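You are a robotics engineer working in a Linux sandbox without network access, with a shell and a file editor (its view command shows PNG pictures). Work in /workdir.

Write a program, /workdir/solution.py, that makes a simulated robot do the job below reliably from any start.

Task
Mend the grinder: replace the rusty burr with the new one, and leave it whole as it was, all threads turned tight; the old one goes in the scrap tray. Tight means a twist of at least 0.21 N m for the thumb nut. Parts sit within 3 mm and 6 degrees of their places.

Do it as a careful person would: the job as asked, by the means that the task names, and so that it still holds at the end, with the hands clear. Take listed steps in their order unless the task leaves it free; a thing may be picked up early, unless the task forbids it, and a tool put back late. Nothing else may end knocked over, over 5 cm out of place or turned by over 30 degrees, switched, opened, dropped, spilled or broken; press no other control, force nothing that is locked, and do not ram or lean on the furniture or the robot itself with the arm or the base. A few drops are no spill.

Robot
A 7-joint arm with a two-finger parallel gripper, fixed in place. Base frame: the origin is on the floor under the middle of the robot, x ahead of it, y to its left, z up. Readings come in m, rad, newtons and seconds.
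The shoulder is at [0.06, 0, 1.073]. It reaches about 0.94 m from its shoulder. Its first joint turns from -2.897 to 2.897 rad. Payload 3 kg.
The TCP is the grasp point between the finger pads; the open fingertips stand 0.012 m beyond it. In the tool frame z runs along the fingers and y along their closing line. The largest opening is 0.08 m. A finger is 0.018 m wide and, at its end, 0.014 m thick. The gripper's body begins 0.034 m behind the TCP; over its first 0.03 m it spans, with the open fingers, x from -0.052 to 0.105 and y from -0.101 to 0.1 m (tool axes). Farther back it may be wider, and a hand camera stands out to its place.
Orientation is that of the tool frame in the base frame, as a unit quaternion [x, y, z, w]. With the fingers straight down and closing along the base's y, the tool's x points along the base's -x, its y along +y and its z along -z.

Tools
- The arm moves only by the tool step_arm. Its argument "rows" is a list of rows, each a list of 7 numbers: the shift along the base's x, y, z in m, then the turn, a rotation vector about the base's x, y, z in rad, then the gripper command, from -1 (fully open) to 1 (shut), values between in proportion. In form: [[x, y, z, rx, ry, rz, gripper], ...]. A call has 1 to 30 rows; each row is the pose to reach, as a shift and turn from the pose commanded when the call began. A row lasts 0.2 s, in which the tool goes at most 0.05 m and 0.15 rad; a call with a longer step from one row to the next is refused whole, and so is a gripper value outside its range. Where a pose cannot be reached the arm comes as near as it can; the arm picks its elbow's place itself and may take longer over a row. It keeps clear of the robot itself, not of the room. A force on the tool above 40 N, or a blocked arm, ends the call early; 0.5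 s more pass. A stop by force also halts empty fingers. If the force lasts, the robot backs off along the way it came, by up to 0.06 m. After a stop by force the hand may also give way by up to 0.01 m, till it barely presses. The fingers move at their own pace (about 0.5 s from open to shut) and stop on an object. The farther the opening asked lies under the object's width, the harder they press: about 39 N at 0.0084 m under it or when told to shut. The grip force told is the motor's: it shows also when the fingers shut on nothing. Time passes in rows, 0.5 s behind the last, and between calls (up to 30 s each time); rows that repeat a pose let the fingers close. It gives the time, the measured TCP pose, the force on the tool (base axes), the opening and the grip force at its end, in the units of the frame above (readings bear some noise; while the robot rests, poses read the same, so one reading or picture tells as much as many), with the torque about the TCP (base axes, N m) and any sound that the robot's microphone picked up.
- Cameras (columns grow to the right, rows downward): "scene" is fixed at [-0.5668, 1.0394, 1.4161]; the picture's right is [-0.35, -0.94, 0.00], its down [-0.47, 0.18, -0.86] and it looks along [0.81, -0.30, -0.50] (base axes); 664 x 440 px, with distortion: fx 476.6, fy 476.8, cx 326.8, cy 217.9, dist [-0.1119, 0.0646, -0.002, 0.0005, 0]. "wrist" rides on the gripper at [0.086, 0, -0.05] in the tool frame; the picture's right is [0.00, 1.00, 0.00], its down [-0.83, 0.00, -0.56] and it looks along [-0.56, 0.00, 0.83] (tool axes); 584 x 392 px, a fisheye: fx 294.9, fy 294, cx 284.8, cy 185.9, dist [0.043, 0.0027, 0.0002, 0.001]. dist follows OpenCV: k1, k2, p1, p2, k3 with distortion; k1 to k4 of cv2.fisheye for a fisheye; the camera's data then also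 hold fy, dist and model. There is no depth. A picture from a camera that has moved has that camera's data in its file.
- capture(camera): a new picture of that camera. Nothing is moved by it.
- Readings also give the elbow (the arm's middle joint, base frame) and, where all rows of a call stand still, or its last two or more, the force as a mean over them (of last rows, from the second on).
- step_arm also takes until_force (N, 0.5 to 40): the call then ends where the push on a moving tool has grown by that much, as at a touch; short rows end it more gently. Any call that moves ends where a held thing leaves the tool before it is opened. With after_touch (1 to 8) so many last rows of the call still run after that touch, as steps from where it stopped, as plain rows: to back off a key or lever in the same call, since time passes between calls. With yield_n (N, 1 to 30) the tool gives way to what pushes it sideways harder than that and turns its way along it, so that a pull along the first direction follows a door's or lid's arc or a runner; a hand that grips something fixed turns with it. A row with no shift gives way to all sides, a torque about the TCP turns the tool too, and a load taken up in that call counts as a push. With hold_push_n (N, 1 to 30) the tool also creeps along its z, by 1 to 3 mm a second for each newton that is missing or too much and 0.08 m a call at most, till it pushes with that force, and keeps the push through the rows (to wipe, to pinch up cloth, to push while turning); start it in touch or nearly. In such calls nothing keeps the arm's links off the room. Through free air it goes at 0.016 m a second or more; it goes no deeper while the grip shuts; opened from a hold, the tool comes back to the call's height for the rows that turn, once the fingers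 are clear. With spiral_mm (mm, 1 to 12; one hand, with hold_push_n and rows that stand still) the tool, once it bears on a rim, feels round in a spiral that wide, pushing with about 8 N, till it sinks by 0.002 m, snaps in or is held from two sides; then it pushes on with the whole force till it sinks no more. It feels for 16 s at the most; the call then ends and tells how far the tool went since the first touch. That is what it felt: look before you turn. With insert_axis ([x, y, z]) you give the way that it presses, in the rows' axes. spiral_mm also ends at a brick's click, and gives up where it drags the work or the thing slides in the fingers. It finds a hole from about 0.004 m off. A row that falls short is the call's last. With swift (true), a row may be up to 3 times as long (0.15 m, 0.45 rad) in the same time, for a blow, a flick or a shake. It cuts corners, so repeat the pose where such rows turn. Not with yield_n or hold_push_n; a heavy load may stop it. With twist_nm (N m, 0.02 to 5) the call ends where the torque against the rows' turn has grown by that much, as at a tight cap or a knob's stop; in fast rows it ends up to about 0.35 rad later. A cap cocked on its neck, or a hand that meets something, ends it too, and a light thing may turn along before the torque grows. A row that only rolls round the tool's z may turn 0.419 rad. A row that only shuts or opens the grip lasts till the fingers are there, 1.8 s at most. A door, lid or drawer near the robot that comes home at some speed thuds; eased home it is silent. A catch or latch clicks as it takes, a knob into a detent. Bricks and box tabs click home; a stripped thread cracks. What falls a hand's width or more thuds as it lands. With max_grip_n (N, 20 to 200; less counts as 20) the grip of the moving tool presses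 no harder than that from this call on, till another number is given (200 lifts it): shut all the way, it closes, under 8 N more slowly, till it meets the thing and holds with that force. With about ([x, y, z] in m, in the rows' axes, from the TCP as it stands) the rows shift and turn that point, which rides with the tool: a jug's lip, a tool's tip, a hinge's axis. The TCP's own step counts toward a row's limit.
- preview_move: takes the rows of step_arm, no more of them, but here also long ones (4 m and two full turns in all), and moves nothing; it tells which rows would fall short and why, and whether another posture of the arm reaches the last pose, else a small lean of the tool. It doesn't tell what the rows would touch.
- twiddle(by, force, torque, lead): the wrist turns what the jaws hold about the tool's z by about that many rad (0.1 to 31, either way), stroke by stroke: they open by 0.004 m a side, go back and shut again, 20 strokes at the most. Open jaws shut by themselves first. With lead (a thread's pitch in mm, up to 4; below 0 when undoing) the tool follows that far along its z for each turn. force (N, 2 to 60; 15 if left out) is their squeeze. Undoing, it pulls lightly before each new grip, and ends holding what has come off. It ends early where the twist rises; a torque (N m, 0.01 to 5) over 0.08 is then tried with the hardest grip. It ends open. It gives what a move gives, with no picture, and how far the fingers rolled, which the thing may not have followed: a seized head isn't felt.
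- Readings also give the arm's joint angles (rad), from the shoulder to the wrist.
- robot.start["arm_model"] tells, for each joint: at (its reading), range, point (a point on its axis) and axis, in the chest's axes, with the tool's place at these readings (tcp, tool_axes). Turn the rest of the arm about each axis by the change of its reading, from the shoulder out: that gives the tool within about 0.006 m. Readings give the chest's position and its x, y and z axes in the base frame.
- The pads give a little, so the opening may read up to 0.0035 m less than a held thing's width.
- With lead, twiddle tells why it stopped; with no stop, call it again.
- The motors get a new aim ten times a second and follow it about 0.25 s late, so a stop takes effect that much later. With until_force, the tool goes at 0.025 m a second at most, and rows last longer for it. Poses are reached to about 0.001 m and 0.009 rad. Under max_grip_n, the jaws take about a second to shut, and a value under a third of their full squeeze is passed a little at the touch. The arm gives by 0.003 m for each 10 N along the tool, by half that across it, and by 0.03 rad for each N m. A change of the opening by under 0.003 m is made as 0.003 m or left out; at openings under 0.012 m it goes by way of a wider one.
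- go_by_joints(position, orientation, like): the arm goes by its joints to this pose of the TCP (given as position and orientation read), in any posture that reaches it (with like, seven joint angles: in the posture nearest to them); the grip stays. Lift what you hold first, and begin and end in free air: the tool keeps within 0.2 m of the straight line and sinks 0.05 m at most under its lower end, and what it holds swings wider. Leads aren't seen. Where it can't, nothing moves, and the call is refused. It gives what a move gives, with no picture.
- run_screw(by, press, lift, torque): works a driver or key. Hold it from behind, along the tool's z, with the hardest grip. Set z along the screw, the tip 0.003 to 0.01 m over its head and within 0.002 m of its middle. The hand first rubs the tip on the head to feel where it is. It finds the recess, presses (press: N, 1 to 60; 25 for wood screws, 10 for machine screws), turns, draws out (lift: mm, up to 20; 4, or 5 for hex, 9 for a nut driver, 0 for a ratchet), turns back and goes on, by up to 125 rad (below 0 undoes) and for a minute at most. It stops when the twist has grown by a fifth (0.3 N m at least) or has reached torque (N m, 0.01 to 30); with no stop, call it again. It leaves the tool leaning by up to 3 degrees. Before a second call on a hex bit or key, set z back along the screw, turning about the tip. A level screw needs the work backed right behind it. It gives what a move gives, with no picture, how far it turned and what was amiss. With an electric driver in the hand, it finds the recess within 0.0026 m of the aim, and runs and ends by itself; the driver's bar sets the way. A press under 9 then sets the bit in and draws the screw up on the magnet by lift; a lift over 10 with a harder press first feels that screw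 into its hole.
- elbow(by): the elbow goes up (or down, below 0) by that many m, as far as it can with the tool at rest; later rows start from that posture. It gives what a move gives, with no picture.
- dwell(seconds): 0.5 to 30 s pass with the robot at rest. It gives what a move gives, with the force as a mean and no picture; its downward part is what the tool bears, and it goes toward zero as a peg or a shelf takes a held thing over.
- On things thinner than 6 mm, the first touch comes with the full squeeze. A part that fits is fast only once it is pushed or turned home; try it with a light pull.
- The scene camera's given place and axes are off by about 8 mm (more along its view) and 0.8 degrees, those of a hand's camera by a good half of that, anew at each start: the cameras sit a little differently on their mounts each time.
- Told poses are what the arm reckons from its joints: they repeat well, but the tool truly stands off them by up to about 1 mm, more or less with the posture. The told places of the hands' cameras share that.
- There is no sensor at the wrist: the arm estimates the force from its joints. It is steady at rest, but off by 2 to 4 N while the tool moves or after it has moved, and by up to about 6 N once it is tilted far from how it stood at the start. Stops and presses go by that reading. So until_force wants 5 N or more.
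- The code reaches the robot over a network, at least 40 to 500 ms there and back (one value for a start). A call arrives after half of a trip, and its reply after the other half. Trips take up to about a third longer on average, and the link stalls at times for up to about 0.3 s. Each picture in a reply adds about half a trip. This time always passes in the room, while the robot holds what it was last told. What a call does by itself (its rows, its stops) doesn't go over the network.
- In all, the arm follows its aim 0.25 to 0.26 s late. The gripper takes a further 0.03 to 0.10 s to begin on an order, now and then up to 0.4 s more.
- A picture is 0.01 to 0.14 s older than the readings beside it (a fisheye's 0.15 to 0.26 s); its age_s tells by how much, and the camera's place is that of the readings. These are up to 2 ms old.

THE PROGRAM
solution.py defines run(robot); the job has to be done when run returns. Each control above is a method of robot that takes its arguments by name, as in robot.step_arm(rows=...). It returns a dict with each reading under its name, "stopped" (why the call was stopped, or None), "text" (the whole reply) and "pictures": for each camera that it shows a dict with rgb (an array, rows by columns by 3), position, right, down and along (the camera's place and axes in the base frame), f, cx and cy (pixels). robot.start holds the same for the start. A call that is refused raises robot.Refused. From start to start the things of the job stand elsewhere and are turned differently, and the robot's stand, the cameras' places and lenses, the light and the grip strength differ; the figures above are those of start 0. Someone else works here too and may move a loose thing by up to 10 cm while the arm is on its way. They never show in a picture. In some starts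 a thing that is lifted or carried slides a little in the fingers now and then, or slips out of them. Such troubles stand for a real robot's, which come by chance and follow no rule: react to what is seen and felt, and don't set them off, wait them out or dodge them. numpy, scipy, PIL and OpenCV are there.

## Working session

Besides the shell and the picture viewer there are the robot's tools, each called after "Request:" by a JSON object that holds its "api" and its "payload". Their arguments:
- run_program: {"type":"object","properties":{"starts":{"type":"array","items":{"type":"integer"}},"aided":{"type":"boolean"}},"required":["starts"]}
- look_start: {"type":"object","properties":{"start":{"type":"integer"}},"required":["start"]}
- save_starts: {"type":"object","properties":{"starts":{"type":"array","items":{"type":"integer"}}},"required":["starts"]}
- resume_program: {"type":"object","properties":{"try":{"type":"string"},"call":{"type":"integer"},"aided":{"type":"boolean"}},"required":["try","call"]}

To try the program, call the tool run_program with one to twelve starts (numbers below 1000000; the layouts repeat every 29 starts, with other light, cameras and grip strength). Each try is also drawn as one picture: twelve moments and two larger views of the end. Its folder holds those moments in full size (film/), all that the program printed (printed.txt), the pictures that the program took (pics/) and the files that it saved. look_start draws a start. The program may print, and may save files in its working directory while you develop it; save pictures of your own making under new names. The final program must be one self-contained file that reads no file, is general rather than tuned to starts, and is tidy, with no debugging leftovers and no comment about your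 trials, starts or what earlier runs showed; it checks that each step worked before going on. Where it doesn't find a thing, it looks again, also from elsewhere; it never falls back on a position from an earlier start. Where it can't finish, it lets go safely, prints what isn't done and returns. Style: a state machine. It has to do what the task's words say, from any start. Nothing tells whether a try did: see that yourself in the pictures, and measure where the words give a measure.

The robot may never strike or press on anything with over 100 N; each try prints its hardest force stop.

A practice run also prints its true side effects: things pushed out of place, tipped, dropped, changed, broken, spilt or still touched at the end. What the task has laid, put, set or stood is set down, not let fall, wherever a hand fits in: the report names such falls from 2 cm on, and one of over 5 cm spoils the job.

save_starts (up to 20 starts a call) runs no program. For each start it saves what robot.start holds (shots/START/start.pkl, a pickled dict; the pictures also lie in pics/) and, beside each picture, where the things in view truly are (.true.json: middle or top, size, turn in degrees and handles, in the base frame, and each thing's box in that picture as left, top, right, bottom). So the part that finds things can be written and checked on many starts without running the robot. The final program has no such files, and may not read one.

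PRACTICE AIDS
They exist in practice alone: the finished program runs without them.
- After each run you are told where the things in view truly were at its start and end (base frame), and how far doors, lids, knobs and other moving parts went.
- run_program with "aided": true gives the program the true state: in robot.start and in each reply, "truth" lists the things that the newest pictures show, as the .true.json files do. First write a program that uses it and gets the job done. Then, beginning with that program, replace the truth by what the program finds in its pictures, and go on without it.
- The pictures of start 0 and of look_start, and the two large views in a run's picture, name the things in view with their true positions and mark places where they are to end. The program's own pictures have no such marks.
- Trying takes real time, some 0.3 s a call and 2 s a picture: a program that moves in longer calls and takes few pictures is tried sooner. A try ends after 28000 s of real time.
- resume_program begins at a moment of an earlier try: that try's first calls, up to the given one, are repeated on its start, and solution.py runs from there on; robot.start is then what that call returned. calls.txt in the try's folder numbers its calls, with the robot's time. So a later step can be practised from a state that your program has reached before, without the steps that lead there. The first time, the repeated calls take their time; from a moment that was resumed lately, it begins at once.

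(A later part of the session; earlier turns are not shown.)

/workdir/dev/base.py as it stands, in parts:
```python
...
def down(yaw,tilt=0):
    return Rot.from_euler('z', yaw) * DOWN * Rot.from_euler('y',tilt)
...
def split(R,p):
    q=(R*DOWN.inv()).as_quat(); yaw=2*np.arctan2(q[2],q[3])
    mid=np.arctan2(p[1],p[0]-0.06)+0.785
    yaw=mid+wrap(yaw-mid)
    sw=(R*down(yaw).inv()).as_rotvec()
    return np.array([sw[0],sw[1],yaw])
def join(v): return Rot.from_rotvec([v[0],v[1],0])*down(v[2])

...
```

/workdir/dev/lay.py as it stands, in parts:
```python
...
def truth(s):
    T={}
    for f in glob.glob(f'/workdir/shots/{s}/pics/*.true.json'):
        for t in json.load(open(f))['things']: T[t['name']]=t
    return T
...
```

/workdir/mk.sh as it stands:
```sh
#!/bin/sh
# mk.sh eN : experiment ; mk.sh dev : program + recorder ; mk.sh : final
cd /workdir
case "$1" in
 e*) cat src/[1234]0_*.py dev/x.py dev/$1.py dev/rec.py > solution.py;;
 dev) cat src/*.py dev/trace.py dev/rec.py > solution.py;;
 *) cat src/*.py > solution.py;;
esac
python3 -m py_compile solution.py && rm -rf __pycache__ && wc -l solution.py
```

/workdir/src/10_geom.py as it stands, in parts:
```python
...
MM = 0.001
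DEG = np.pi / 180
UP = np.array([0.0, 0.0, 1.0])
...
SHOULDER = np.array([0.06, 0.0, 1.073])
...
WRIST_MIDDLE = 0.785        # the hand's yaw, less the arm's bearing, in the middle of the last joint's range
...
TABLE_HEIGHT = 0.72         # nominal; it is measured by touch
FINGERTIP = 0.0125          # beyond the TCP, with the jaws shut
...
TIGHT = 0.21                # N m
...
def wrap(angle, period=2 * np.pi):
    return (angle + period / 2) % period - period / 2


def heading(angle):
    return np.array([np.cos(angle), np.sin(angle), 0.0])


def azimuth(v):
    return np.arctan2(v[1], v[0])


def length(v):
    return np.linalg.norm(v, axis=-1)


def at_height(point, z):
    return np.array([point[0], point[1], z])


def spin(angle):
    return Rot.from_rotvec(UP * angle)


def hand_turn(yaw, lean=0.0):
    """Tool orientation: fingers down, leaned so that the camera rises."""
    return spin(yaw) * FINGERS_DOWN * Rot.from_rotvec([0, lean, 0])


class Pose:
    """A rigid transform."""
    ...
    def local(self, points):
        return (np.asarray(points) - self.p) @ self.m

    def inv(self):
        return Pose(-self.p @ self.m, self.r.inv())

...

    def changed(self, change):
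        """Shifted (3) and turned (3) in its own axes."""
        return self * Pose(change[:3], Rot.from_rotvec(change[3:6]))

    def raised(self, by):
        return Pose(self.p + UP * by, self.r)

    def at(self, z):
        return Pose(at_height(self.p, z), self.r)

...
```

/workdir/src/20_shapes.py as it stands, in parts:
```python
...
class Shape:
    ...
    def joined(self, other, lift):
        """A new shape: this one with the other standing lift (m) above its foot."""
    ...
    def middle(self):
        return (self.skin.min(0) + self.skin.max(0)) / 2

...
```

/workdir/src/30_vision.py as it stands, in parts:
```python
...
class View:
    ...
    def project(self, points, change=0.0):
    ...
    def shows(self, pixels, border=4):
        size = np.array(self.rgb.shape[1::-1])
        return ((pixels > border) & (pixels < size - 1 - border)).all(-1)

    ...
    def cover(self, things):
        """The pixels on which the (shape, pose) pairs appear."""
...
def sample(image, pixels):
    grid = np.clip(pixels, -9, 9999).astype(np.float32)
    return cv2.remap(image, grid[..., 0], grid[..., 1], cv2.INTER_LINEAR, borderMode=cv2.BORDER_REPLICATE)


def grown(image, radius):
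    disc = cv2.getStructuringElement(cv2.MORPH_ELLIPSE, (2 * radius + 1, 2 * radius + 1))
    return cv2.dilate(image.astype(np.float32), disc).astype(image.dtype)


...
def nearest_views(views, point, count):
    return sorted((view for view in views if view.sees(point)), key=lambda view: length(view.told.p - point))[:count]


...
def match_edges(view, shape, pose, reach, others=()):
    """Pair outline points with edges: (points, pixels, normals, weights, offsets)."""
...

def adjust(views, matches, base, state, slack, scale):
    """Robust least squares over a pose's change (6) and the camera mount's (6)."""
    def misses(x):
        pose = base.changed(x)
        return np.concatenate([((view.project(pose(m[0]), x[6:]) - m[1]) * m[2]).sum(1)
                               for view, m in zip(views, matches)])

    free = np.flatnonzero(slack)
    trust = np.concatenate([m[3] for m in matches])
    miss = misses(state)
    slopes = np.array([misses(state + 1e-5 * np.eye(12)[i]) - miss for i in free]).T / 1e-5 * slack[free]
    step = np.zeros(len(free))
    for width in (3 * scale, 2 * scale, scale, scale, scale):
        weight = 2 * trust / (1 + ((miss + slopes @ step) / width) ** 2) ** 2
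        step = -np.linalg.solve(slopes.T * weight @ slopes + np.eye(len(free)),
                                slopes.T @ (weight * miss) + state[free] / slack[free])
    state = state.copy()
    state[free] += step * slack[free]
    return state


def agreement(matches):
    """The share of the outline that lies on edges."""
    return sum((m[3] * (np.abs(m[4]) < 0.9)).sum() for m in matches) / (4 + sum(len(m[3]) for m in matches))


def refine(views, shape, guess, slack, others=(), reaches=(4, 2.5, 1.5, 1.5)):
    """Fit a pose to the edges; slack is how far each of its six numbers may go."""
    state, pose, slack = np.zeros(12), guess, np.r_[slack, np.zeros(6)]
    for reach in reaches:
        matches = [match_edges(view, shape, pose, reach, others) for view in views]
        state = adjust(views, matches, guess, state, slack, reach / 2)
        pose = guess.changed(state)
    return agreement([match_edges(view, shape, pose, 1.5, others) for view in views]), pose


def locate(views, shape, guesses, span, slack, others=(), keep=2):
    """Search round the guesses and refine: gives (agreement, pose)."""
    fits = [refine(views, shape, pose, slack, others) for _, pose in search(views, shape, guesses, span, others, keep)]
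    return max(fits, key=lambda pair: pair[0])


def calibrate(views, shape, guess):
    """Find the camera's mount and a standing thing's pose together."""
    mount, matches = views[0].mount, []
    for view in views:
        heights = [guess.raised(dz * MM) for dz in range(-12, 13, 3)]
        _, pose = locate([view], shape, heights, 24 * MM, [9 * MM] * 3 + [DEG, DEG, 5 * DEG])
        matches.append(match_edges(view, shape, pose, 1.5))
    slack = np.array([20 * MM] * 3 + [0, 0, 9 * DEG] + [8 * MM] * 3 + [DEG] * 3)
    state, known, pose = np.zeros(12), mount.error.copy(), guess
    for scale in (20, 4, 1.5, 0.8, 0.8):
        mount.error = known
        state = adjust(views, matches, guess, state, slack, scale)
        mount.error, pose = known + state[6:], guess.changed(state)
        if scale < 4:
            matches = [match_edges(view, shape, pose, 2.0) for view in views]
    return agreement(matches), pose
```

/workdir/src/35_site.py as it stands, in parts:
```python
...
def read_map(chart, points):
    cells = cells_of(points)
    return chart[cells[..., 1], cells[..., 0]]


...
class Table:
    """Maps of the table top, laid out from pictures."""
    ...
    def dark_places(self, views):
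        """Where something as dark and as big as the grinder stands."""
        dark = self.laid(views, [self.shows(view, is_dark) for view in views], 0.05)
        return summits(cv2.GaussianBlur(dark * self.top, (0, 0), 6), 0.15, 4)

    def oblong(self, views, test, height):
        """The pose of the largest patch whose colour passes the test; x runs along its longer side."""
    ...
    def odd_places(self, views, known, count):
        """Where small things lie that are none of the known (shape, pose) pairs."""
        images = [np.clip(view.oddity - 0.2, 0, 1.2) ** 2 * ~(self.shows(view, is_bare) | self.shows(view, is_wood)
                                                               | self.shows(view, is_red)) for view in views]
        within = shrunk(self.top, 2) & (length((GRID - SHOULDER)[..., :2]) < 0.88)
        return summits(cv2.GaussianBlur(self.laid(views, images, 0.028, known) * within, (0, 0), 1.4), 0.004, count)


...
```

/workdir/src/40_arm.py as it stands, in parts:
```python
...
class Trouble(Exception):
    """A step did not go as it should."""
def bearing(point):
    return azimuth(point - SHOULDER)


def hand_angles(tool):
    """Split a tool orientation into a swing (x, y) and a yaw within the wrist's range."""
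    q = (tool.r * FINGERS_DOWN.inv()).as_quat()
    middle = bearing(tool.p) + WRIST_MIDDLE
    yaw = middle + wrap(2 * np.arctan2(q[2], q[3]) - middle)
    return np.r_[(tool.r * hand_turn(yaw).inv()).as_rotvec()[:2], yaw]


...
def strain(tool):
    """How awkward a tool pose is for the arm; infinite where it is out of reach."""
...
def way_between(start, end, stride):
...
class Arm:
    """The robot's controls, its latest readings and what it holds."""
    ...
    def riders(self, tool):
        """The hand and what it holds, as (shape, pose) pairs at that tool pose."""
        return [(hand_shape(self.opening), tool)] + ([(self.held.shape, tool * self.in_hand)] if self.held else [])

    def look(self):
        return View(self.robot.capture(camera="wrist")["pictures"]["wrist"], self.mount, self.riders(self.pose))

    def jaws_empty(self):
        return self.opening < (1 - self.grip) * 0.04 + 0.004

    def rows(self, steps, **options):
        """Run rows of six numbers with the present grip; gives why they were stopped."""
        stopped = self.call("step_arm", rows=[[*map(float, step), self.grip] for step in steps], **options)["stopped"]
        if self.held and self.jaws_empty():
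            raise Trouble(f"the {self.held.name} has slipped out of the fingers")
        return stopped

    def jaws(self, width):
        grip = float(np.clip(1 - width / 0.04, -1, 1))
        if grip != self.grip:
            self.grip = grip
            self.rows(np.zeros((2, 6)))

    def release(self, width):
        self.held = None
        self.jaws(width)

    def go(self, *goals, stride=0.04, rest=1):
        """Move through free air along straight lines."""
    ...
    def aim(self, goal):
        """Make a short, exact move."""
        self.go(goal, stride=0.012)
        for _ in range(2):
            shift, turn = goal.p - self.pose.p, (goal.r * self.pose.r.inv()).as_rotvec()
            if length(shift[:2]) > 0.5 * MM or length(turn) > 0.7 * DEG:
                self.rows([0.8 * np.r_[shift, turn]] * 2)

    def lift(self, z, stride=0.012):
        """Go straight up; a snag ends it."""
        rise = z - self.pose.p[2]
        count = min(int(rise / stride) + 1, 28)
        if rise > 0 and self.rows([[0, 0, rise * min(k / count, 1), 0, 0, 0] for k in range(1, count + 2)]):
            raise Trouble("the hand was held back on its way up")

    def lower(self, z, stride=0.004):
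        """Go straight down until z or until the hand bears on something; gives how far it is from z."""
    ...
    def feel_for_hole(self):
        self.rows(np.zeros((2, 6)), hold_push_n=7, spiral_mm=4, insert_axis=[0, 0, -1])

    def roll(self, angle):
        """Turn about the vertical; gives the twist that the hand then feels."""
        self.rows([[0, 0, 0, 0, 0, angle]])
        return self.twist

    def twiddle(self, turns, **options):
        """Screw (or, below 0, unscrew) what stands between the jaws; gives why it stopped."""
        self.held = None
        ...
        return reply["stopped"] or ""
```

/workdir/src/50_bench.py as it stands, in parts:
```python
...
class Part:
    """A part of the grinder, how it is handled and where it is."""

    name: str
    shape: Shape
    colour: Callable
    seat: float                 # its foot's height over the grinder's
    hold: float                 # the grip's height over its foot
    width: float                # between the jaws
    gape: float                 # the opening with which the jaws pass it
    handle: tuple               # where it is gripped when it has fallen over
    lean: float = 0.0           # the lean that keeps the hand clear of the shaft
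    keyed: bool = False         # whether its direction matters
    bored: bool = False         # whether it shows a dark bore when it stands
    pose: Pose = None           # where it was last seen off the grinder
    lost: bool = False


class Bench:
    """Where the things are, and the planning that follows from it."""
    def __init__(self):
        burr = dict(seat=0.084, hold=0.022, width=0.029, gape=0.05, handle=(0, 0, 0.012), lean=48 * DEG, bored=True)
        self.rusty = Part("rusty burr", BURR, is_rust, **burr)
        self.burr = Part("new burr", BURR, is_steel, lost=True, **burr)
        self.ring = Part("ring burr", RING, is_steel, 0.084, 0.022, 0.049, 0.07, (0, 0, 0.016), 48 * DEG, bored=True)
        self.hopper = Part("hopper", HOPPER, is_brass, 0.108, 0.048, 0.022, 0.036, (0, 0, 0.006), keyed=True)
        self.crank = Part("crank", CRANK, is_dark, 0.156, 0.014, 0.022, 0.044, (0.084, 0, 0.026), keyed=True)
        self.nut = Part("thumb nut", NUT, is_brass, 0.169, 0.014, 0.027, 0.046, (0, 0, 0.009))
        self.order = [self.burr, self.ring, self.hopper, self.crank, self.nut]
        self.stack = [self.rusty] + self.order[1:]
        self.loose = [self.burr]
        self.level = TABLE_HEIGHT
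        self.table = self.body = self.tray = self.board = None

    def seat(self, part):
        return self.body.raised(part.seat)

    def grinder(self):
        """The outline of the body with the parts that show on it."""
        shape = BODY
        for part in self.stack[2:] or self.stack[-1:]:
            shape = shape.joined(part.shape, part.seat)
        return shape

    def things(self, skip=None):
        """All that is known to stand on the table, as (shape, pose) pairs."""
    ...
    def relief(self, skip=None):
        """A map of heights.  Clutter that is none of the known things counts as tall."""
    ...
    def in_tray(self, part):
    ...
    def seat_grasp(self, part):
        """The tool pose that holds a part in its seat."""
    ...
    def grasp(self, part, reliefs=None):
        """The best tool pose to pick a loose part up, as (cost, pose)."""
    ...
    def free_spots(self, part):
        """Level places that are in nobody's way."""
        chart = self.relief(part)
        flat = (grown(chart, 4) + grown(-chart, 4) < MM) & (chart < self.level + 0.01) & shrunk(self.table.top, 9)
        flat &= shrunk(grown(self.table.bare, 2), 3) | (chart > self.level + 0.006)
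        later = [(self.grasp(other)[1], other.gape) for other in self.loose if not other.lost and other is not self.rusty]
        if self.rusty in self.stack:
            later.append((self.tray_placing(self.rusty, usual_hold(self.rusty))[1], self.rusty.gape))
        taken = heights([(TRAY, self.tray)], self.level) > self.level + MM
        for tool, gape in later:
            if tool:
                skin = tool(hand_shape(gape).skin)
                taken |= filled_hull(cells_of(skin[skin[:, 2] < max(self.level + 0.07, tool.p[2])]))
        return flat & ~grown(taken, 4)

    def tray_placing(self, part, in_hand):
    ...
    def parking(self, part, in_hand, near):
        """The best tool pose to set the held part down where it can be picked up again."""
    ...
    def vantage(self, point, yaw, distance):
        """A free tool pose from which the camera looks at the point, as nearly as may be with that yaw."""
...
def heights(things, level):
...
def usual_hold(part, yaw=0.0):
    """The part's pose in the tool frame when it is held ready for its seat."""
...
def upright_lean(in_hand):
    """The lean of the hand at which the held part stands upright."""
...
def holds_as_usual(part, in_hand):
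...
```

```bash
cd /workdir && python3 - <<'E'
s=open('src/10_geom.py').read()
s=s.replace('''    def changed(self, change):
        """Shifted (3) and turned (3) in its own axes."""
        return self * Pose(change[:3], Rot.from_rotvec(change[3:6]))
''','''    def changed(self, change, pivot=0 * UP):
        """Shifted (3) and turned about the pivot (3), all in its own axes."""
        turn = Rot.from_rotvec(change[3:6])
        return self * Pose(change[:3] + pivot - turn.apply(pivot), turn)
''')
open('src/10_geom.py','w').write(s)
s=open('src/30_vision.py').read()
s=s.replace("def adjust(views, matches, base, state, slack, scale):","def adjust(views, matches, base, state, slack, scale, pivot=0 * UP):").replace("base.changed(x)","base.changed(x, pivot)")
a=s.index("def agreement(")
s=s[:a]+'''def agreement(matches):
    """The share of the outline that lies on edges; a short outline counts for less."""
    return sum((m[3] * (np.abs(m[4]) < 0.9)).sum() for m in matches) / sum(len(m[3]) + 12 for m in matches)


def refine(views, shape, guess, slack, others=(), pivot=None, reaches=(4, 2.5, 1.5, 1.5)):
    """Fit a pose to the edges; slack is how far each of its six numbers may go.  Gives (agreement, pose)."""
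    state, pose, slack = np.zeros(12), guess, np.r_[slack, np.zeros(6)]
    pivot = shape.middle if pivot is None else pivot
    for reach in reaches:
        matches = [match_edges(view, shape, pose, reach, others) for view in views]
        state = adjust(views, matches, guess, state, slack, reach / 2, pivot)
        pose = guess.changed(state, pivot)
    return agreement([match_edges(view, shape, pose, 1.5, others) for view in views]), pose


def best_fit(fits):
    return max([(0.0, None), *fits], key=lambda pair: pair[0])


def locate(views, shape, guesses, span, slack, others=(), keep=2):
    """Search round the guesses and refine: gives (agreement, pose)."""
    found = search(views, shape, guesses, span, others, keep) if views else []
    return best_fit(refine(views, shape, pose, slack, others) for _, pose in found)


def calibrate(views, shape, guess, height_slack):
    """Find the camera's mount and a standing thing's pose together; gives (worst agreement, pose)."""
    mount, matches = views[0].mount, []
    for view in views:
        guesses = [guess.raised(dz * MM) for dz in range(-15, 16, 3)]
        _, pose = locate([view], shape, guesses, 30 * MM, leeway(9, 9, 1, 5))
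        matches.append(match_edges(view, shape, pose, 1.5))
    slack = np.r_[leeway(20, height_slack / MM, 0, 9), leeway(8, 8, 1, 1)]
    state, pose = np.zeros(12), guess
    for scale in (20, 4, 1.5, 0.8, 0.8):
        mount.error = np.zeros(6)
        state = adjust(views, matches, guess, state, slack, scale)
        mount.error, pose = state[6:], guess.changed(state)
        if scale < 4:
            matches = [match_edges(view, shape, pose, 2.0) for view in views]
    return min(agreement([match]) for match in matches), pose


def leeway(sideways, upward, tilt, yaw):
    """The slack of a fit, from mm and degrees."""
    return np.array([sideways * MM, sideways * MM, upward * MM, tilt * DEG, tilt * DEG, yaw * DEG])


def spun(pose, angles):
    """The pose turned about its own axis by each of these degrees."""
    return [pose * Pose(r=spin(angle * DEG)) for angle in angles]

'''
open('src/30_vision.py','w').write(s)
s=open('src/50_bench.py').read()
s=s.replace('''    lost: bool = False
''','''    lost: bool = False
    proud: float = 0.0          # how far it stands above its seat
    amiss: bool = False         # it is on the shaft, but has to be fitted anew
''')
s=s.replace('''        self.level = TABLE_HEIGHT
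''','''        self.level, self.spoilt_spots = TABLE_HEIGHT, []
''')
s=s.replace('''    def seat(self, part):
        return self.body.raised(part.seat)

    def grinder(self):
        """The outline of the body with the parts that show on it."""
        shape = BODY
        for part in self.stack[2:] or self.stack[-1:]:
            shape = shape.joined(part.shape, part.seat)
        return shape
''','''    def sound(self):
        """Whether all that is on the shaft may stay there."""
        return all(part is due and not part.amiss for part, due in zip(self.stack, self.order))

    def due(self):
        """The part that is to be fitted next, if any."""
        return self.order[len(self.stack)] if self.sound() and len(self.stack) < len(self.order) else None

    def seat(self, part):
        return self.body.raised(part.seat + part.proud)

    def grinder(self):
        """The outline of the body with the parts that show on it."""
        shape = BODY
        for part in self.stack[2:] or self.stack[-1:]:
            shape = shape.joined(part.shape, part.seat + part.proud)
        return shape
''')
s=s.replace("taken = heights([(TRAY, self.tray)], self.level) > self.level + MM","taken = heights([(TRAY, self.tray), *self.spoilt_spots], self.level) > self.level + MM")
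open('src/50_bench.py','w').write(s)
s=open('src/40_arm.py').read()
s=s.replace('''    def lift(self, z, stride=0.012):
        """Go straight up; a snag ends it."""
        rise = z - self.pose.p[2]
        count = min(int(rise / stride) + 1, 28)
        if rise > 0 and self.rows([[0, 0, rise * min(k / count, 1), 0, 0, 0] for k in range(1, count + 2)]):
            raise Trouble("the hand was held back on its way up")
''','''    def lift(self, z, **options):
        """Go straight up."""
        rise = z - self.pose.p[2]
        count = min(int(rise / 0.014) + 1, 28)
        if rise > 0 and self.rows([[0, 0, rise * min(k / count, 1), 0, 0, 0] for k in range(1, count + 2)], **options):
            raise Trouble("the hand was held back on its way up")
''')
open('src/40_arm.py','w').write(s)
E
cat > src/60_skills.py <<'E'

# ------------------------------------------------------------------ skills

class Shifted(Trouble):
    """The table is no longer as it was surveyed."""


def resting_turns(part):
    """The ways a part may rest: (standing or leaning, fallen over)."""
    about = np.arange(24) * 15 * DEG

    def tipped(angle, axis=(0, 1, 0), every=1):
        return [spin(yaw) * Rot.from_rotvec(np.multiply(axis, angle * DEG)) for yaw in about[::every]]

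    if part.shape is CRANK:
        return [turn * spin(more * DEG) for turn in tipped(0) for more in (0, 5, 10)], \
            tipped(88, (1, 0, 0)) + tipped(-88, (1, 0, 0))
    if part.shape is HOPPER:
        return tipped(0)[:12], tipped(68) + tipped(180, every=24)
    return tipped(0, every=24) + tipped(22, every=3), tipped(90) + tipped(180, every=24)


class Hands:
    """Moves and looks that several steps of the job share."""

    def __init__(self, robot):
        self.arm, self.bench = Arm(robot), Bench()

    def travel(self, goal):
        """Go up, across as low as the things in the way allow, and down."""
        arm, bench = self.arm, self.bench
        if goal is None:
            raise Shifted("there is no room for the hand")
        floor = 0.03 if arm.held else 0.08 if length((goal.p - arm.pose.p)[:2]) < 0.1 else 0.2
        chart = np.maximum(grown(bench.relief(), 5), bench.level + floor) + 0.014
        skin = np.vstack([pose(shape.skin) for shape, pose in arm.riders(Pose())])
        way = [arm.pose] + way_between(arm.pose, goal.at(arm.pose.p[2]), 0.036)
        need = [tool.p[2] + (read_map(chart, tool(skin)) - tool(skin)[:, 2]).max() for tool in way]
        need = np.maximum(ndimage.maximum_filter1d(need, 3), min(arm.pose.p[2], goal.p[2]))
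        need = np.minimum(np.maximum.accumulate(need), np.maximum.accumulate(need[::-1])[::-1])
        arm.go(*[tool.at(z) for tool, z in zip(way, need)], goal, rest=2)

    def approach(self, tool, height):
        self.travel(tool and tool.raised(height))
        return self.arm.look()

    def look_round(self, point, distance, turns=(-0.8, 0.8)):
        """Pictures of a place from the side that faces away from the grinder."""
        inward = (self.bench.body.p - point)[:2]
        yaw = azimuth(inward) if 0.03 < length(inward) < 0.2 else bearing(point) + WRIST_MIDDLE
        self.arm.jaws(0.08)
        tools = [self.bench.vantage(point, yaw + turn, distance) for turn in turns]
        tools.sort(key=lambda tool: abs(hand_angles(tool)[2] - hand_angles(self.arm.pose)[2]))
        return [self.approach(tool, 0.0) for tool in tools]

    def follow_body(self, view):
        """Bring the grinder's pose up to date."""
        bench = self.bench
        fit, pose = locate([view], bench.grinder(), spun(bench.body, (0, -3, 3)), 12 * MM, leeway(3, 0, 0, 2))
        if fit < 0.3:
            raise Shifted("the grinder is not where it was")
        bench.body = pose

    def follow_part(self, part, view):
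        """Bring a loose part's pose up to date; gives whether it is still there."""
        guesses = spun(part.pose, (0, -4, 4) if part.keyed else (0,))
        fit, pose = locate([view], part.shape, guesses, 12 * MM, leeway(2, 0.7, 0.5, 4), self.bench.things(part))
        part.lost = fit < 0.36 or not self.looks_like(part, pose, [view])
        if not part.lost:
            part.pose = pose
        return not part.lost

    def follow_hold(self, view):
        """See whether the held part has slid in the fingers."""
        arm = self.arm
        view.hand, riding = view.hand[:1], view.hand
        slides = [Pose(-UP * drop * MM) * arm.pose * Pose(r=Rot.from_rotvec([0, tip * DEG, 0])) * arm.in_hand
                  for drop, tip in ((0, 0), (4, 0), (8, 0), (2, 7), (2, -7))]
        slack = [1.0 * MM, 0.4 * MM, 1.5 * MM, 0.3 * DEG, 3 * DEG, 0.5 * DEG]
        fits = [refine([view], arm.held.shape, pose, slack, pivot=pose.local(arm.pose.p)) for pose in slides]
        fit, pose = best_fit([(fits[0][0] + 0.06, fits[0][1])] + fits[1:])
        if fit > 0.35:
            arm.in_hand = arm.pose.inv() * pose
        view.hand = riding

    def looks_like(self, part, pose, views):
        """Whether the colours at that pose are the part's."""
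        for view in views:
            inside = view.cover([(part.shape, pose)]) & ~view.cover(view.hand)
            alike = inside.any() and self.bench.table.shows(view, part.colour)[inside].mean() > 0.35
            if alike and part.bored and pose.tilt < 40 * DEG and length((pose.p - self.bench.body.p)[:2]) > 0.015:
                mouth = view.project(pose([[2 * part.shape.middle]]))
                alike = sample(view.colour, mouth)[0, 0, 2] < self.bench.table.colour[2] - 0.5
            if alike:
                return True
        return False

    def examine(self, part, place):
        """Look closely for a part at a place; gives (agreement, pose)."""
        bench, size = self.bench, length(np.ptp(part.shape.skin, axis=0))
        views = self.look_round(place + UP * 0.015, 0.15 + 0.7 * size)
        nearby = bench.relief()[length((GRID - place)[..., :2]) < 0.02]
        levels = np.unique(np.round(np.percentile(nearby, [10, 80]), 3))
        fits = []
        for turns, doubt in zip(resting_turns(part), (0.0, 0.04)):
            guesses = [Pose(at_height(place - turn.apply(part.shape.middle), level - turn.apply(part.shape.skin)[:, 2].min()), turn)
                       for turn in turns for level in levels]
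            for _, guess in search(views, part.shape, guesses, 0.4 * size, bench.things(), keep=6):
                fit, pose = refine(views, part.shape, guess, leeway(5, 5, 12, 12), bench.things(), reaches=(6, 4, 3, 2, 1.5, 1.5))
                if self.looks_like(part, pose, views):
                    fits.append((fit - doubt, pose))
        fit, pose = best_fit(fits)
        if pose and pose.tilt < 7 * DEG:
            fit, pose = refine(views, part.shape, Pose(pose.p, spin(pose.yaw)), leeway(3, 3, 0, 5), bench.things())
        return fit, pose

    def inspect_seat(self, part, views):
        """Look for a part on the shaft.  If it is there, it joins the stack; gives whether it is."""
        bench = self.bench
        seat, others = bench.body.raised(part.seat), [(bench.grinder(), bench.body)]
        sag = Pose(r=Rot.from_rotvec([0, 5 * DEG * (part is bench.crank), 0]))
        guesses = [seat.raised(height) * sag for height in np.arange(0, SHAFT_TOP - part.seat + MM, 2.5 * MM)]
        fit, pose = locate(views, part.shape, guesses, 3 * MM, leeway(1.5, 3, 3, 6), others, keep=3)
        if fit < 0.3 or not self.looks_like(part, pose, views):
            return False
        part.proud = max(pose.p[2] - seat.p[2], 0.0)
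        part.amiss = part.proud > 3 * MM + THREAD_LENGTH * (part is bench.nut)
        if not part.amiss and part is not bench.nut:
            part.proud = 0.0
        bench.stack.append(part)
        return True

    def straddle(self, part, tool):
        """Bring the open jaws down round a part."""
        arm = self.arm
        arm.jaws(part.gape)
        arm.aim(tool.at(max(arm.pose.p[2] - 0.02, tool.p[2] + 0.025)))
        if arm.lower(tool.p[2], 0.005) > 3 * MM:
            raise Trouble(f"the fingers met something on their way to the {part.name}")

    def clamp(self, part, pose):
        """Shut the jaws on a part that is at that pose."""
        arm = self.arm
        width = part.width if pose.tilt < 40 * DEG else part.handle_width
        arm.jaws(width - 0.011)
        if abs(arm.opening - width) > 3.5 * MM:
            arm.jaws(part.gape)
            raise Trouble(f"the jaws did not close on the {part.name}")
        held = arm.pose.inv() * pose
        if not part.keyed:
            held = held * Pose(r=spin(azimuth(held.m[1]) - np.pi / 2))
            held.p[1] = 0.0
        arm.held, arm.in_hand = part, held

    def set_down(self, tool):
        """Lower the held part until it rests, let go and see that it stays."""
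        arm, bench, part = self.arm, self.bench, self.arm.held
        self.travel(tool and tool.raised(0.018))
        if arm.lower(tool.p[2] - 0.006, 0.003) > 0.016:
            bench.spoilt_spots.append((part.shape, tool * arm.in_hand))
            raise Shifted(f"something is in the way of the {part.name}")
        pose = tool * arm.in_hand
        part.pose = Pose(at_height(pose.p, pose(part.shape.skin)[:, 2].min()), spin(pose.yaw))
        bench.loose.append(part)
        arm.release(max(part.gape, arm.opening + 0.012))
        arm.lift(tool.p[2] + 0.06)
        self.follow_part(part, arm.look())

    def feel_nut_top(self):
        """Touch the thumb nut with the shut fingers; gives the height of its top."""
        arm, tool = self.arm, self.bench.seat_grasp(self.bench.nut)
        self.travel(tool.raised(0.04))
        arm.jaws(0.0)
        if arm.lower(tool.p[2] + 0.004, 0.002) < 2 * MM:
            raise Shifted("the fingers did not meet the thumb nut")
        top = arm.pose.p[2] - FINGERTIP
        arm.lift(top + 0.04)
        arm.jaws(self.bench.nut.gape)
        return top

    def nut_twist(self):
        """Turn the nut on a little; gives the twist it takes, less what the empty hand reads."""
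        arm = self.arm
        arm.roll(7.5 * DEG)
        idle = [arm.roll(-1.5 * DEG) for _ in range(5)]
        arm.roll(7.5 * DEG)
        arm.jaws(self.bench.nut.width - 0.011)
        loaded = [arm.roll(-1.5 * DEG) for _ in range(5)]
        arm.jaws(self.bench.nut.gape)
        return np.mean(loaded[2:]) - np.mean(idle[2:])

E
cat > src/70_job.py <<'E'

# --------------------------------------------------------------------- job

class State(Enum):
    SURVEY = auto()
    CALIBRATE = auto()
    CHOOSE = auto()
    SEARCH = auto()
    UNSCREW = auto()
    TAKE_OFF = auto()
    PICK_UP = auto()
    SET_ASIDE = auto()
    SCRAP = auto()
    FIT = auto()
    TIGHTEN = auto()
    CHECK = auto()
    RECOVER = auto()
    GIVE_UP = auto()
    DONE = auto()


class Job(Hands):
    """The state machine.  Each state is the method of its name and gives the next state."""

    MOST_STEPS = 200
    MOST_TROUBLES = 16

    def __init__(self, robot):
        super().__init__(robot)
        self.survey_views, self.surveys, self.troubles = [], 0, 0
        self.nut_top = None
        self.surveyed = self.tight = False

    def run(self):
        state, steps = State.SURVEY, 0
        while state is not State.DONE:
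            steps += 1
            try:
                state = getattr(self, state.name.lower())()
            except Trouble as trouble:
                print(f"{state.name.lower()}: {trouble}")
                self.troubles += 1
                self.surveyed &= not isinstance(trouble, Shifted)
                state = State.RECOVER
            if state is not State.DONE and (steps > self.MOST_STEPS or self.troubles > self.MOST_TROUBLES):
                state = State.GIVE_UP

    def choose(self):
        """Decide from the state of the work what comes next."""
        bench, held = self.bench, self.arm.held
        if not self.surveyed:
            return State.SURVEY
        if self.nut_top is None:
            return State.CALIBRATE
        if held is bench.rusty:
            return State.SCRAP
        if held:
            return State.FIT if held is bench.due() and holds_as_usual(held, self.arm.in_hand) else State.SET_ASIDE
        if any(part.lost for part in bench.loose):
            return State.SEARCH
        if not bench.sound():
            return State.UNSCREW if bench.stack[-1] is bench.nut else State.TAKE_OFF
        if bench.due() or not bench.in_tray(bench.rusty):
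            return State.PICK_UP
        return State.CHECK if self.tight else State.TIGHTEN

    def sweep(self, radius, bearings):
        """Pictures from high over the table, along an arc."""
        if len(bearings) and bearing(self.arm.pose.p) > np.mean(bearings):
            bearings = bearings[::-1]
        views = []
        for angle in bearings:
            place = at_height(SHOULDER + radius * heading(angle), self.bench.level + 0.39)
            self.arm.go(Pose(place, hand_turn(angle, 0.3 if radius < 0.6 else 0.1)), stride=0.045, rest=2)
            views.append(self.arm.look())
        return views

    def survey(self):
        """Find the table, the grinder, the scrap tray and the board; each time from other places."""
        bench, shift = self.bench, (0, 12, -12)[self.surveys % 3]
        wider = 30 * min(self.surveys, 2) * (bench.tray is None)
        self.surveys += 1
        bearings = (np.arange(-20 - wider, 101 + wider, 30) + shift) * DEG
        views = self.sweep(0.55, bearings)
        top = Table(views, bench.level).top
        views += self.sweep(0.69, [a for a in bearings[1:] - 15 * DEG if read_map(top, SHOULDER + 0.69 * heading(a))])
        self.survey_views = views
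        self.chart()
        yaws = range(0, 360, 10) if bench.crank in bench.stack else np.arange(-40, 41, 8) + bench.body.yaw / DEG
        fit, body = best_fit(
            locate([view], bench.grinder(), spun(Pose(at_height(place, bench.level)), yaws), 0.06,
                   leeway(10, 5 * (self.nut_top is None), 0, 10), keep=3)
            for place in bench.table.dark_places(views)
            for view in nearest_views(views, at_height(place, bench.level + 0.12), 3))
        if fit < 0.42:
            raise Shifted("the grinder was not found")
        bench.body, self.surveyed = body, True
        return State.CHOOSE

    def chart(self):
        """Lay the survey's pictures out and find the tray and the board in them."""
        bench, views = self.bench, self.survey_views
        bench.table = Table(views, bench.level)
        found = []
        for shape, colour, height in ((TRAY, is_red, 0.015), (BOARD, is_wood, 0.008)):
            guess = bench.table.oblong(views, colour, height)
            fit, pose = best_fit(locate([view], shape, spun(guess, (0, -4, 4, -8, 8, 90)), 0.03, leeway(10, 0, 0, 6))
                                 for view in (nearest_views(views, guess.p, 2) if guess else []))
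            found.append(pose if fit > 0.4 else None)
        bench.tray, bench.board = found[0] or bench.tray, found[1] or bench.board
        if found[0] is None:
            raise Shifted("the scrap tray was not found")

    def calibrate(self):
        """Learn the camera's true mount from views of the grinder, and the heights from a touch."""
        arm, bench = self.arm, self.bench
        angle, radius = bearing(bench.body.p), min(length((bench.body.p - SHOULDER)[:2]), 0.76)
        views = []
        for back, height, yaw, lean in ((0.03, 0.3, -1.0, 0), (0, 0.23, -1.0, 0), (0, 0.23, 0.6, 0), (0, 0.23, 2.2, 0),
                                        (0, 0.245, 2.7, 0.84), (0.06, 0.28, 2.7, 0.84)):
            place = at_height(SHOULDER + (radius - back) * heading(angle), bench.level + height)
            arm.go(Pose(place, hand_turn(angle + yaw, lean)), rest=2)
            views.append(arm.look())
        fit, bench.body = calibrate(views, bench.grinder(), bench.body.at(bench.level), 10 * MM)
        if fit < 0.35:
            arm.mount.error = np.zeros(6)
            raise Shifted("the views of the grinder do not agree")
        self.nut_top = self.feel_nut_top()
        bench.level = self.nut_top - NUT_TOP
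        _, bench.body = calibrate(views, bench.grinder(), bench.body.at(bench.level), 0.0)
        self.chart()
        return State.CHOOSE

    def search(self):
        """Find a part: first round where it was last seen, then all over the table."""
        bench = self.bench
        part = next(part for part in bench.loose if part.lost)
        views = self.survey_views
        if part.pose:
            last, part.pose = part.pose.p, None
            if length((last - bench.body.p)[:2]) < 0.04:
                if self.inspect_seat(part, self.look_round(bench.body.p + UP * (part.seat + 0.02), 0.18)):
                    bench.loose.remove(part)
                    part.lost = False
                    return State.CHOOSE
            views = self.look_round(at_height(last, bench.level), 0.32, (-1.6, 0, 1.6))
        places = bench.table.odd_places(views, [thing for thing in bench.things() if thing[0] not in (TRAY, BOARD)], 10)
        places = [at_height(place, bench.level) for place in places]
        odds = [self.likeness(part, place, views) - 0.03 * rank for rank, place in enumerate(places)]
        for index in np.argsort(odds)[::-1][:3]:
            fit, pose = self.examine(part, places[index])
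            if fit > 0.4:
                part.pose, part.lost = pose, False
                return State.CHOOSE
        raise Shifted(f"the {part.name} was not found")

    def likeness(self, part, place, views):
        """How much a place, seen from afar, looks like the part."""
        views = nearest_views(views, place + UP * 0.02, 2)
        guesses = spun(Pose(place + UP * 0.004), range(0, 360, 15) if part.keyed else (0,))
        fits = [locate([view], part.shape, guesses, 0.02 + part.shape.middle[0], leeway(10, 4, 12, 10)) for view in views]
        return np.mean([fit + 0.3 * self.looks_like(part, pose, [view]) for view, (fit, pose) in zip(views, fits) if pose] or [0])

    def reach_seat(self, part):
        """Look at the grinder and bring the open jaws round a part on its shaft."""
        bench = self.bench
        self.arm.jaws(part.gape)
        tool = bench.seat_grasp(part)
        self.follow_body(self.approach(tool.at(bench.level + SHAFT_TOP), 0.05))
        self.straddle(part, bench.seat_grasp(part))

    def draw_off(self, part, pose):
        """Grip the top part and lift it clear of the shaft."""
        bench = self.bench
        self.clamp(part, pose)
        bench.stack.pop()
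        part.proud, part.amiss = 0.0, False
        self.arm.lift(bench.level + SHAFT_TOP + part.hold + 0.012, until_force=11)

    def unscrew(self):
        arm, nut = self.arm, self.bench.nut
        self.tight = False
        self.reach_seat(nut)
        for _ in range(6):
            arm.twiddle(-2, torque=0.6)
            if arm.opening < nut.width + 3 * MM:
                self.draw_off(nut, arm.pose * usual_hold(nut))
                return State.CHOOSE
        raise Trouble("the thumb nut does not come off")

    def take_off(self):
        part = self.bench.stack[-1]
        self.reach_seat(part)
        self.draw_off(part, self.bench.seat(part))
        return State.CHOOSE

    def pick_up(self):
        arm, bench = self.arm, self.bench
        part = bench.due() if bench.in_tray(bench.rusty) else bench.rusty
        before, (_, tool) = part.pose, bench.grasp(part)
        arm.jaws(part.gape)
        if not self.follow_part(part, self.approach(tool, 0.055)):
            raise Trouble(f"the {part.name} is not where it was")
        part.lost = True
        self.straddle(part, part.pose * before.inv() * tool)
        self.clamp(part, part.pose)
        bench.loose.remove(part)
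        part.lost = False
        return State.CHOOSE

    def set_aside(self):
        arm, bench = self.arm, self.bench
        self.follow_hold(arm.look())
        self.set_down(bench.parking(arm.held, arm.in_hand, arm.pose.p)[1])
        return State.CHOOSE

    def scrap(self):
        """Set the rusty burr down in the tray."""
        arm, bench = self.arm, self.bench
        view = self.approach(bench.tray_placing(arm.held, arm.in_hand)[1], 0.04)
        self.follow_hold(view)
        fit, pose = locate([view], TRAY, spun(bench.tray, (0, -4, 4)), 0.015, leeway(5, 0, 0, 4))
        if fit < 0.25:
            raise Shifted("the scrap tray is not where it was")
        bench.tray = pose
        self.set_down(bench.tray_placing(arm.held, arm.in_hand)[1])
        return State.CHOOSE

    def seating(self, part):
        """The tool pose that puts the held part, as it lies in the fingers, in its seat."""
        arm, bench = self.arm, self.bench
        yaw = bench.body.yaw if part.keyed else (bench.seat_grasp(part) * arm.in_hand).yaw
        foot = Pose(bench.seat(part).p + UP * THREAD_LENGTH * (part is bench.nut), spin(yaw))
        ways = spun(foot, (0, 180) if part is bench.hopper else (0,))
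        return min((way * arm.in_hand.inv() for way in ways), key=wrist_twist)

    def fit(self):
        """Thread the held part on the shaft, feeling for the way where it catches."""
        arm, bench, part = self.arm, self.bench, self.arm.held
        clear = bench.level + SHAFT_TOP + part.hold
        if strain(self.seating(part)) == np.inf:
            return State.SET_ASIDE
        view = self.approach(self.seating(part).at(clear), 0.022)
        self.follow_hold(view)
        self.follow_body(view)
        if not holds_as_usual(part, arm.in_hand):
            return State.SET_ASIDE
        tool = self.seating(part)
        arm.aim(tool.at(clear + 0.008))
        for _ in range(5):
            short = arm.lower(tool.p[2] - 4 * MM, 0.002 if part.hold < 0.02 else 0.004) - 4 * MM
            if short < 2.2 * MM:
                break
            arm.feel_for_hole()
        if short > 4 * MM:
            print(f"fit: the {part.name} does not go home; it is gripped anew")
            arm.lift(clear + 0.012, until_force=11)
            return State.SET_ASIDE
        if part is bench.crank:
            arm.roll(3 * DEG)       # the nut drags it back as it presses it flat
        part.pose, part.lost = arm.pose * arm.in_hand, True
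        bench.loose.append(part)
        arm.release(part.gape)
        if part is bench.nut:
            arm.twiddle(1, torque=0.3)
        arm.lift(bench.level + SHAFT_TOP + 0.045)
        views = [arm.look()] + self.look_round(bench.seat(part).p + UP * 0.02, 0.17, (0.0,))
        if self.inspect_seat(part, views):
            bench.loose.remove(part)
            part.lost = False
        return State.CHOOSE

    def tighten(self):
        """Run the nut down, and turn it on until the measured twist is well over what is asked."""
        arm, nut = self.arm, self.bench.nut
        self.reach_seat(nut)
        if not any(arm.twiddle(2, torque=0.3) for _ in range(5)):
            nut.amiss = True
            raise Trouble("the thumb nut does not take")
        nut.proud = 0.0
        for _ in range(6):
            twist = self.nut_twist()
            if twist > 1.5 * TIGHT:
                print(f"the thumb nut is tight at {twist:.2f} N m")
                self.tight = True
                arm.lift(self.nut_top + 0.04)
                return State.CHOOSE
        raise Trouble(f"the thumb nut takes only {twist:.2f} N m")

    def check(self):
        """If the nut is as low as it was, every part under it is home."""
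        proud = self.feel_nut_top() - self.nut_top
        if abs(proud) > 2 * MM:
            self.bench.burr.amiss = True
            raise Trouble(f"the thumb nut stands {proud / MM:.1f} mm higher than it did")
        self.retire()
        print(f"the grinder is mended; its nut is within {abs(proud) / MM:.1f} mm of its old height")
        return State.DONE

    def retire(self):
        angle, z = bearing(self.arm.pose.p), self.bench.level + 0.26
        self.arm.lift(z)
        self.arm.go(Pose(at_height(SHOULDER + 0.45 * heading(angle), z + 0.12), hand_turn(angle)))

    def recover(self):
        """Note what was dropped and raise the hand clear of the work."""
        arm, part = self.arm, self.arm.held
        if part and arm.jaws_empty():
            part.pose, part.lost = arm.pose * arm.in_hand, True
            self.bench.loose.append(part)
            arm.release(part.gape)
        arm.lift(self.bench.level + SHAFT_TOP + 0.06)
        return State.CHOOSE

    def give_up(self):
        arm, bench = self.arm, self.bench
        for step in (self.recover, lambda: arm.held and self.set_aside(), self.retire):
            try:
                step()
            except Trouble as trouble:
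                print(f"give up: {trouble}")
        left = [f"fit the {part.name}" for part in bench.order if part not in bench.stack or not bench.sound()]
        left += [] if bench.in_tray(bench.rusty) else ["put the rusty burr in the scrap tray"]
        print("not done:", ", ".join(left + ["check the assembly" if self.tight else "tighten the thumb nut"]))
        return State.DONE


def run(robot):
    Job(robot).run()
E
python3 - <<'E'
s=open('/workdir/src/50_bench.py').read()
s=s.replace('''    lean: float = 0.0   ''','''    handle_width: float
    lean: float = 0.0   ''')
a=s.index("        burr = dict("); b=s.index("        self.order =")
s=s[:a]+'''        low = dict(seat=0.084, hold=0.022, lean=48 * DEG, bored=True)
        burr = dict(width=0.029, gape=0.05, handle=(0, 0, 0.012), handle_width=0.029, **low)
        self.rusty = Part("rusty burr", BURR, is_rust, **burr)
        self.burr = Part("new burr", BURR, is_steel, lost=True, **burr)
        self.ring = Part("ring burr", RING, is_steel, width=0.049, gape=0.07,
                         handle=(0, 0, 0.016), handle_width=0.049, **low)
        self.hopper = Part("hopper", HOPPER, is_brass, seat=0.108, hold=0.048, width=0.022, gape=0.036,
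                           handle=(0, 0, 0.006), handle_width=0.058, keyed=True)
        self.crank = Part("crank", CRANK, is_dark, seat=0.156, hold=0.014, width=0.022, gape=0.044,
                          handle=(0.084, 0, 0.026), handle_width=0.025, keyed=True)
        self.nut = Part("thumb nut", NUT, is_brass, seat=0.169, hold=0.014, width=0.027, gape=0.046,
                        handle=(0, 0, 0.009), handle_width=0.027)
'''+s[b:]
open('/workdir/src/50_bench.py','w').write(s)
E
cat > dev/trace.py <<'E'


# ---- dev trace
np.set_printoptions(precision=1,suppress=True,linewidth=200)
_tf=open('trace.txt','w')
_TN={'new burr':('new burr',.015),'rusty burr':('rusty burr',.015),'ring burr':('ring burr',.016),'hopper':('bean hopper',.024),'crank':('grinder crank',.019),'thumb nut':('thumb nut',.009)}
_J=[None]
def _p(*a):
    j=_J[0]; print('#%d'%(len(j.arm.robot.log)-1),*a,file=_tf,flush=True)
def _err(part,pose):
    if pose is None: return 'none'
    t=_J[0].arm.robot.truth.get(_TN[part.name][0]); c=pose([.043*(part.name=='crank'),0,_TN[part.name][1]])
    s='%s tilt %.1f'%(c*1e3,pose.tilt/DEG)
    return s+(' | err %s tilt %s'%((c-t['centre'])*1e3,t['tilt'])+(' dyaw %.1f'%(wrap(pose.yaw-t['yaw']*DEG)/DEG) if part.keyed else '') if t else '')
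_last={}
def _keep(n):
    f=globals()[n]
    def g(*a,**k):
        r=f(*a,**k); _last[n]=r; return r
    globals()[n]=g
for _n in('locate','best_fit','calibrate'): _keep(_n)
def _wrap(c,n,fn):
    f=getattr(c,n)
    def g(s,*a,**k):
        if isinstance(s,Job): _J[0]=s
        try: r=f(s,*a,**k)
        except Trouble as e:
            _p(n,'TROUBLE',e,'%.2f'%_last.get('best_fit',[0])[0]); raise
        m=fn(s,r,*a)
        if m is not None: _p(n,m)
        return r
    setattr(c,n,g)
def _body(s):
    t=s.arm.robot.truth.get('hand grinder body'); b=s.bench.body
    return '%s %.1f'%(b.p*1e3,b.yaw/DEG)+(' | err %s %.1f'%((b.p-t['centre']+UP*.09)*1e3,wrap(b.yaw-t['yaw']*DEG)/DEG) if t else '')
def _t(s): return [o['t'] for _,_,o in s.arm.robot.log if 't' in o][-1]
for _s in State:
    if _s.name not in('DONE','CHOOSE','SURVEY','CALIBRATE'): _wrap(Job,_s.name.lower(),lambda s,r:'== done t %.0f'%_t(s))
_wrap(Job,'survey',lambda s,r:'%.2f '%_last['best_fit'][0]+_body(s))
_wrap(Job,'calibrate',lambda s,r:'%.2f '%_last['calibrate'][0]+_body(s)+' mount %s'%(s.arm.mount.error*1e3))
_wrap(Hands,'follow_body',lambda s,r,v:'%.2f '%_last['locate'][0]+_body(s))
_wrap(Hands,'follow_part',lambda s,r,p,v:'%s %s %.2f '%(p.name,r,_last['locate'][0])+_err(p,_last['locate'][1]))
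_wrap(Hands,'follow_hold',lambda s,r,v:'%s %.2f off %s lean %.1f '%(s.arm.held.name,_last['best_fit'][0],s.arm.pose.r.apply(s.arm.in_hand(UP*s.arm.held.hold))*1e3,upright_lean(s.arm.in_hand)/DEG)+_err(s.arm.held,s.arm.pose*s.arm.in_hand).split('tilt',1)[1])
_wrap(Hands,'examine',lambda s,r,p,pl,*a:'%s %.2f '%(p.name,r[0])+_err(p,r[1]))
_wrap(Hands,'inspect_seat',lambda s,r,p,v:'%s %s %.2f amiss %s '%(p.name,r,_last['locate'][0],p.amiss)+_err(p,_last['locate'][1]))
_wrap(Hands,'nut_twist',lambda s,r:'%.2f'%r)
_wrap(Hands,'feel_nut_top',lambda s,r:'%.4f'%r)
_wrap(Arm,'feel_for_hole',lambda s,r:'%s'%(s.pose.p*1e3))
_wrap(Arm,'lower',lambda s,r,*a:'%.1f %s'%(r*1e3,s.pose.p*1e3) if s.held else None)
_wrap(Bench,'parking',lambda s,r,p,*a:'%s cost %.1f'%(p.name,r[0]))
E
./mk.sh dev
```

```text
1588 solution.py
```

Request:
{"api": "run_program", "payload": {"starts": [29,37], "aided": true}}

```text
start 29: the program ran to its end; ended at 324 s after 104 calls; force stops 0; side effects: mill nut is still touched; picture: runs/023_start29/film.png
truly, at the start (base frame, m): hand grinder body middle [0.402, 0.523, 0.81], turned -11.0 degrees; new burr middle [0.46, 0.409, 0.735], turned 167.0 degrees; ring burr middle [0.402, 0.523, 0.82], turned -11.0 degrees; bean hopper middle [0.402, 0.523, 0.852], turned -11.0 degrees; grinder crank middle [0.444, 0.515, 0.895], turned -11.0 degrees; thumb nut middle [0.402, 0.523, 0.898], turned -11.0 degrees; rusty burr middle [0.402, 0.523, 0.819], turned -11.0 degrees; mill scrap top [0.237, 0.693, 0.724], turned -72.0 degrees
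truly, at the end (base frame, m): hand grinder body middle [0.402, 0.523, 0.81], turned -11.0 degrees; new burr middle [0.46, 0.409, 0.735], turned 167.0 degrees; ring burr middle [0.402, 0.523, 0.82], turned -11.0 degrees; bean hopper middle [0.402, 0.523, 0.852], turned -11.0 degrees; grinder crank middle [0.445, 0.516, 0.892], turned -10.0 degrees; thumb nut middle [0.339, 0.519, 0.975], turned 29.0 degrees; rusty burr middle [0.402, 0.523, 0.819], turned -11.0 degrees; mill scrap top [0.237, 0.693, 0.724], turned -72.0 degrees; scrap tray middle [0.237, 0.693, 0.734], turned -72.0 degrees
set_aside: the arm did not arrive (out of reach)
set_aside: the arm did not arrive (out of reach)
set_aside: the arm did not arrive (out of reach)
set_aside: the arm did not arrive (out of reach)
set_aside: the arm did not arrive (out of reach)
set_aside: the arm did not arrive (out of reach)
set_aside: the arm did not arrive (out of reach)
set_aside: the arm did not arrive (out of reach)
set_aside: the arm did not arrive (out of reach)
set_aside: the arm did not arrive (out of reach)
set_aside: the arm did not arrive (out of reach)
set_aside: the arm did not arrive (out of reach)
set_aside: the arm did not arrive (out of reach)
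set_aside: the arm did not arrive (out of reach)
set_aside: the arm did not arrive (out of reach)
set_aside: the arm did not arrive (out of reach)
set_aside: the arm did not arrive (out of reach)
give up: the arm did not arrive (out of reach)
give up: the arm did not arrive (out of reach)
not done: fit the new burr, fit the ring burr, fit the hopper, fit the crank, fit the thumb nut, put the rusty burr in the scrap tray, tighten the thumb nut

start 37: the program ran to its end; ended at 1084 s after 425 calls; force stops 0; side effects: none; picture: runs/023_start37/film.png
truly, at the start (base frame, m): hand grinder body middle [0.65, 0.529, 0.81], turned -90.0 degrees; new burr middle [0.808, 0.145, 0.743], turned 178.0 degrees; ring burr middle [0.65, 0.529, 0.82], turned -90.0 degrees; bean hopper middle [0.65, 0.529, 0.852], turned -90.0 degrees; grinder crank middle [0.649, 0.486, 0.895], turned -90.0 degrees; thumb nut middle [0.65, 0.529, 0.898], turned -90.0 degrees; rusty burr middle [0.65, 0.529, 0.819], turned -90.0 degrees; mill scrap top [0.433, 0.44, 0.724], turned -31.0 degrees; scrap tray middle [0.433, 0.44, 0.734], turned -31.0 degrees
truly, at the end (base frame, m): hand grinder body middle [0.647, 0.532, 0.81], turned -94.0 degrees; new burr middle [0.647, 0.532, 0.819], turned 171.0 degrees; ring burr middle [0.646, 0.532, 0.82], turned -95.0 degrees; bean hopper middle [0.646, 0.532, 0.852], turned -94.0 degrees; grinder crank middle [0.641, 0.49, 0.895], turned -98.0 degrees; thumb nut middle [0.647, 0.532, 0.898], turned 171.0 degrees; rusty burr middle [0.429, 0.439, 0.739], turned -78.0 degrees; mill scrap top [0.433, 0.44, 0.724], turned -31.0 degrees; scrap tray middle [0.433, 0.44, 0.734], turned -31.0 degrees
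tighten: the thumb nut takes only 0.05 N m
tighten: the thumb nut takes only 0.15 N m
the thumb nut is tight at 0.48 N m
the grinder is mended; its nut is within 0.1 mm of its old height
```

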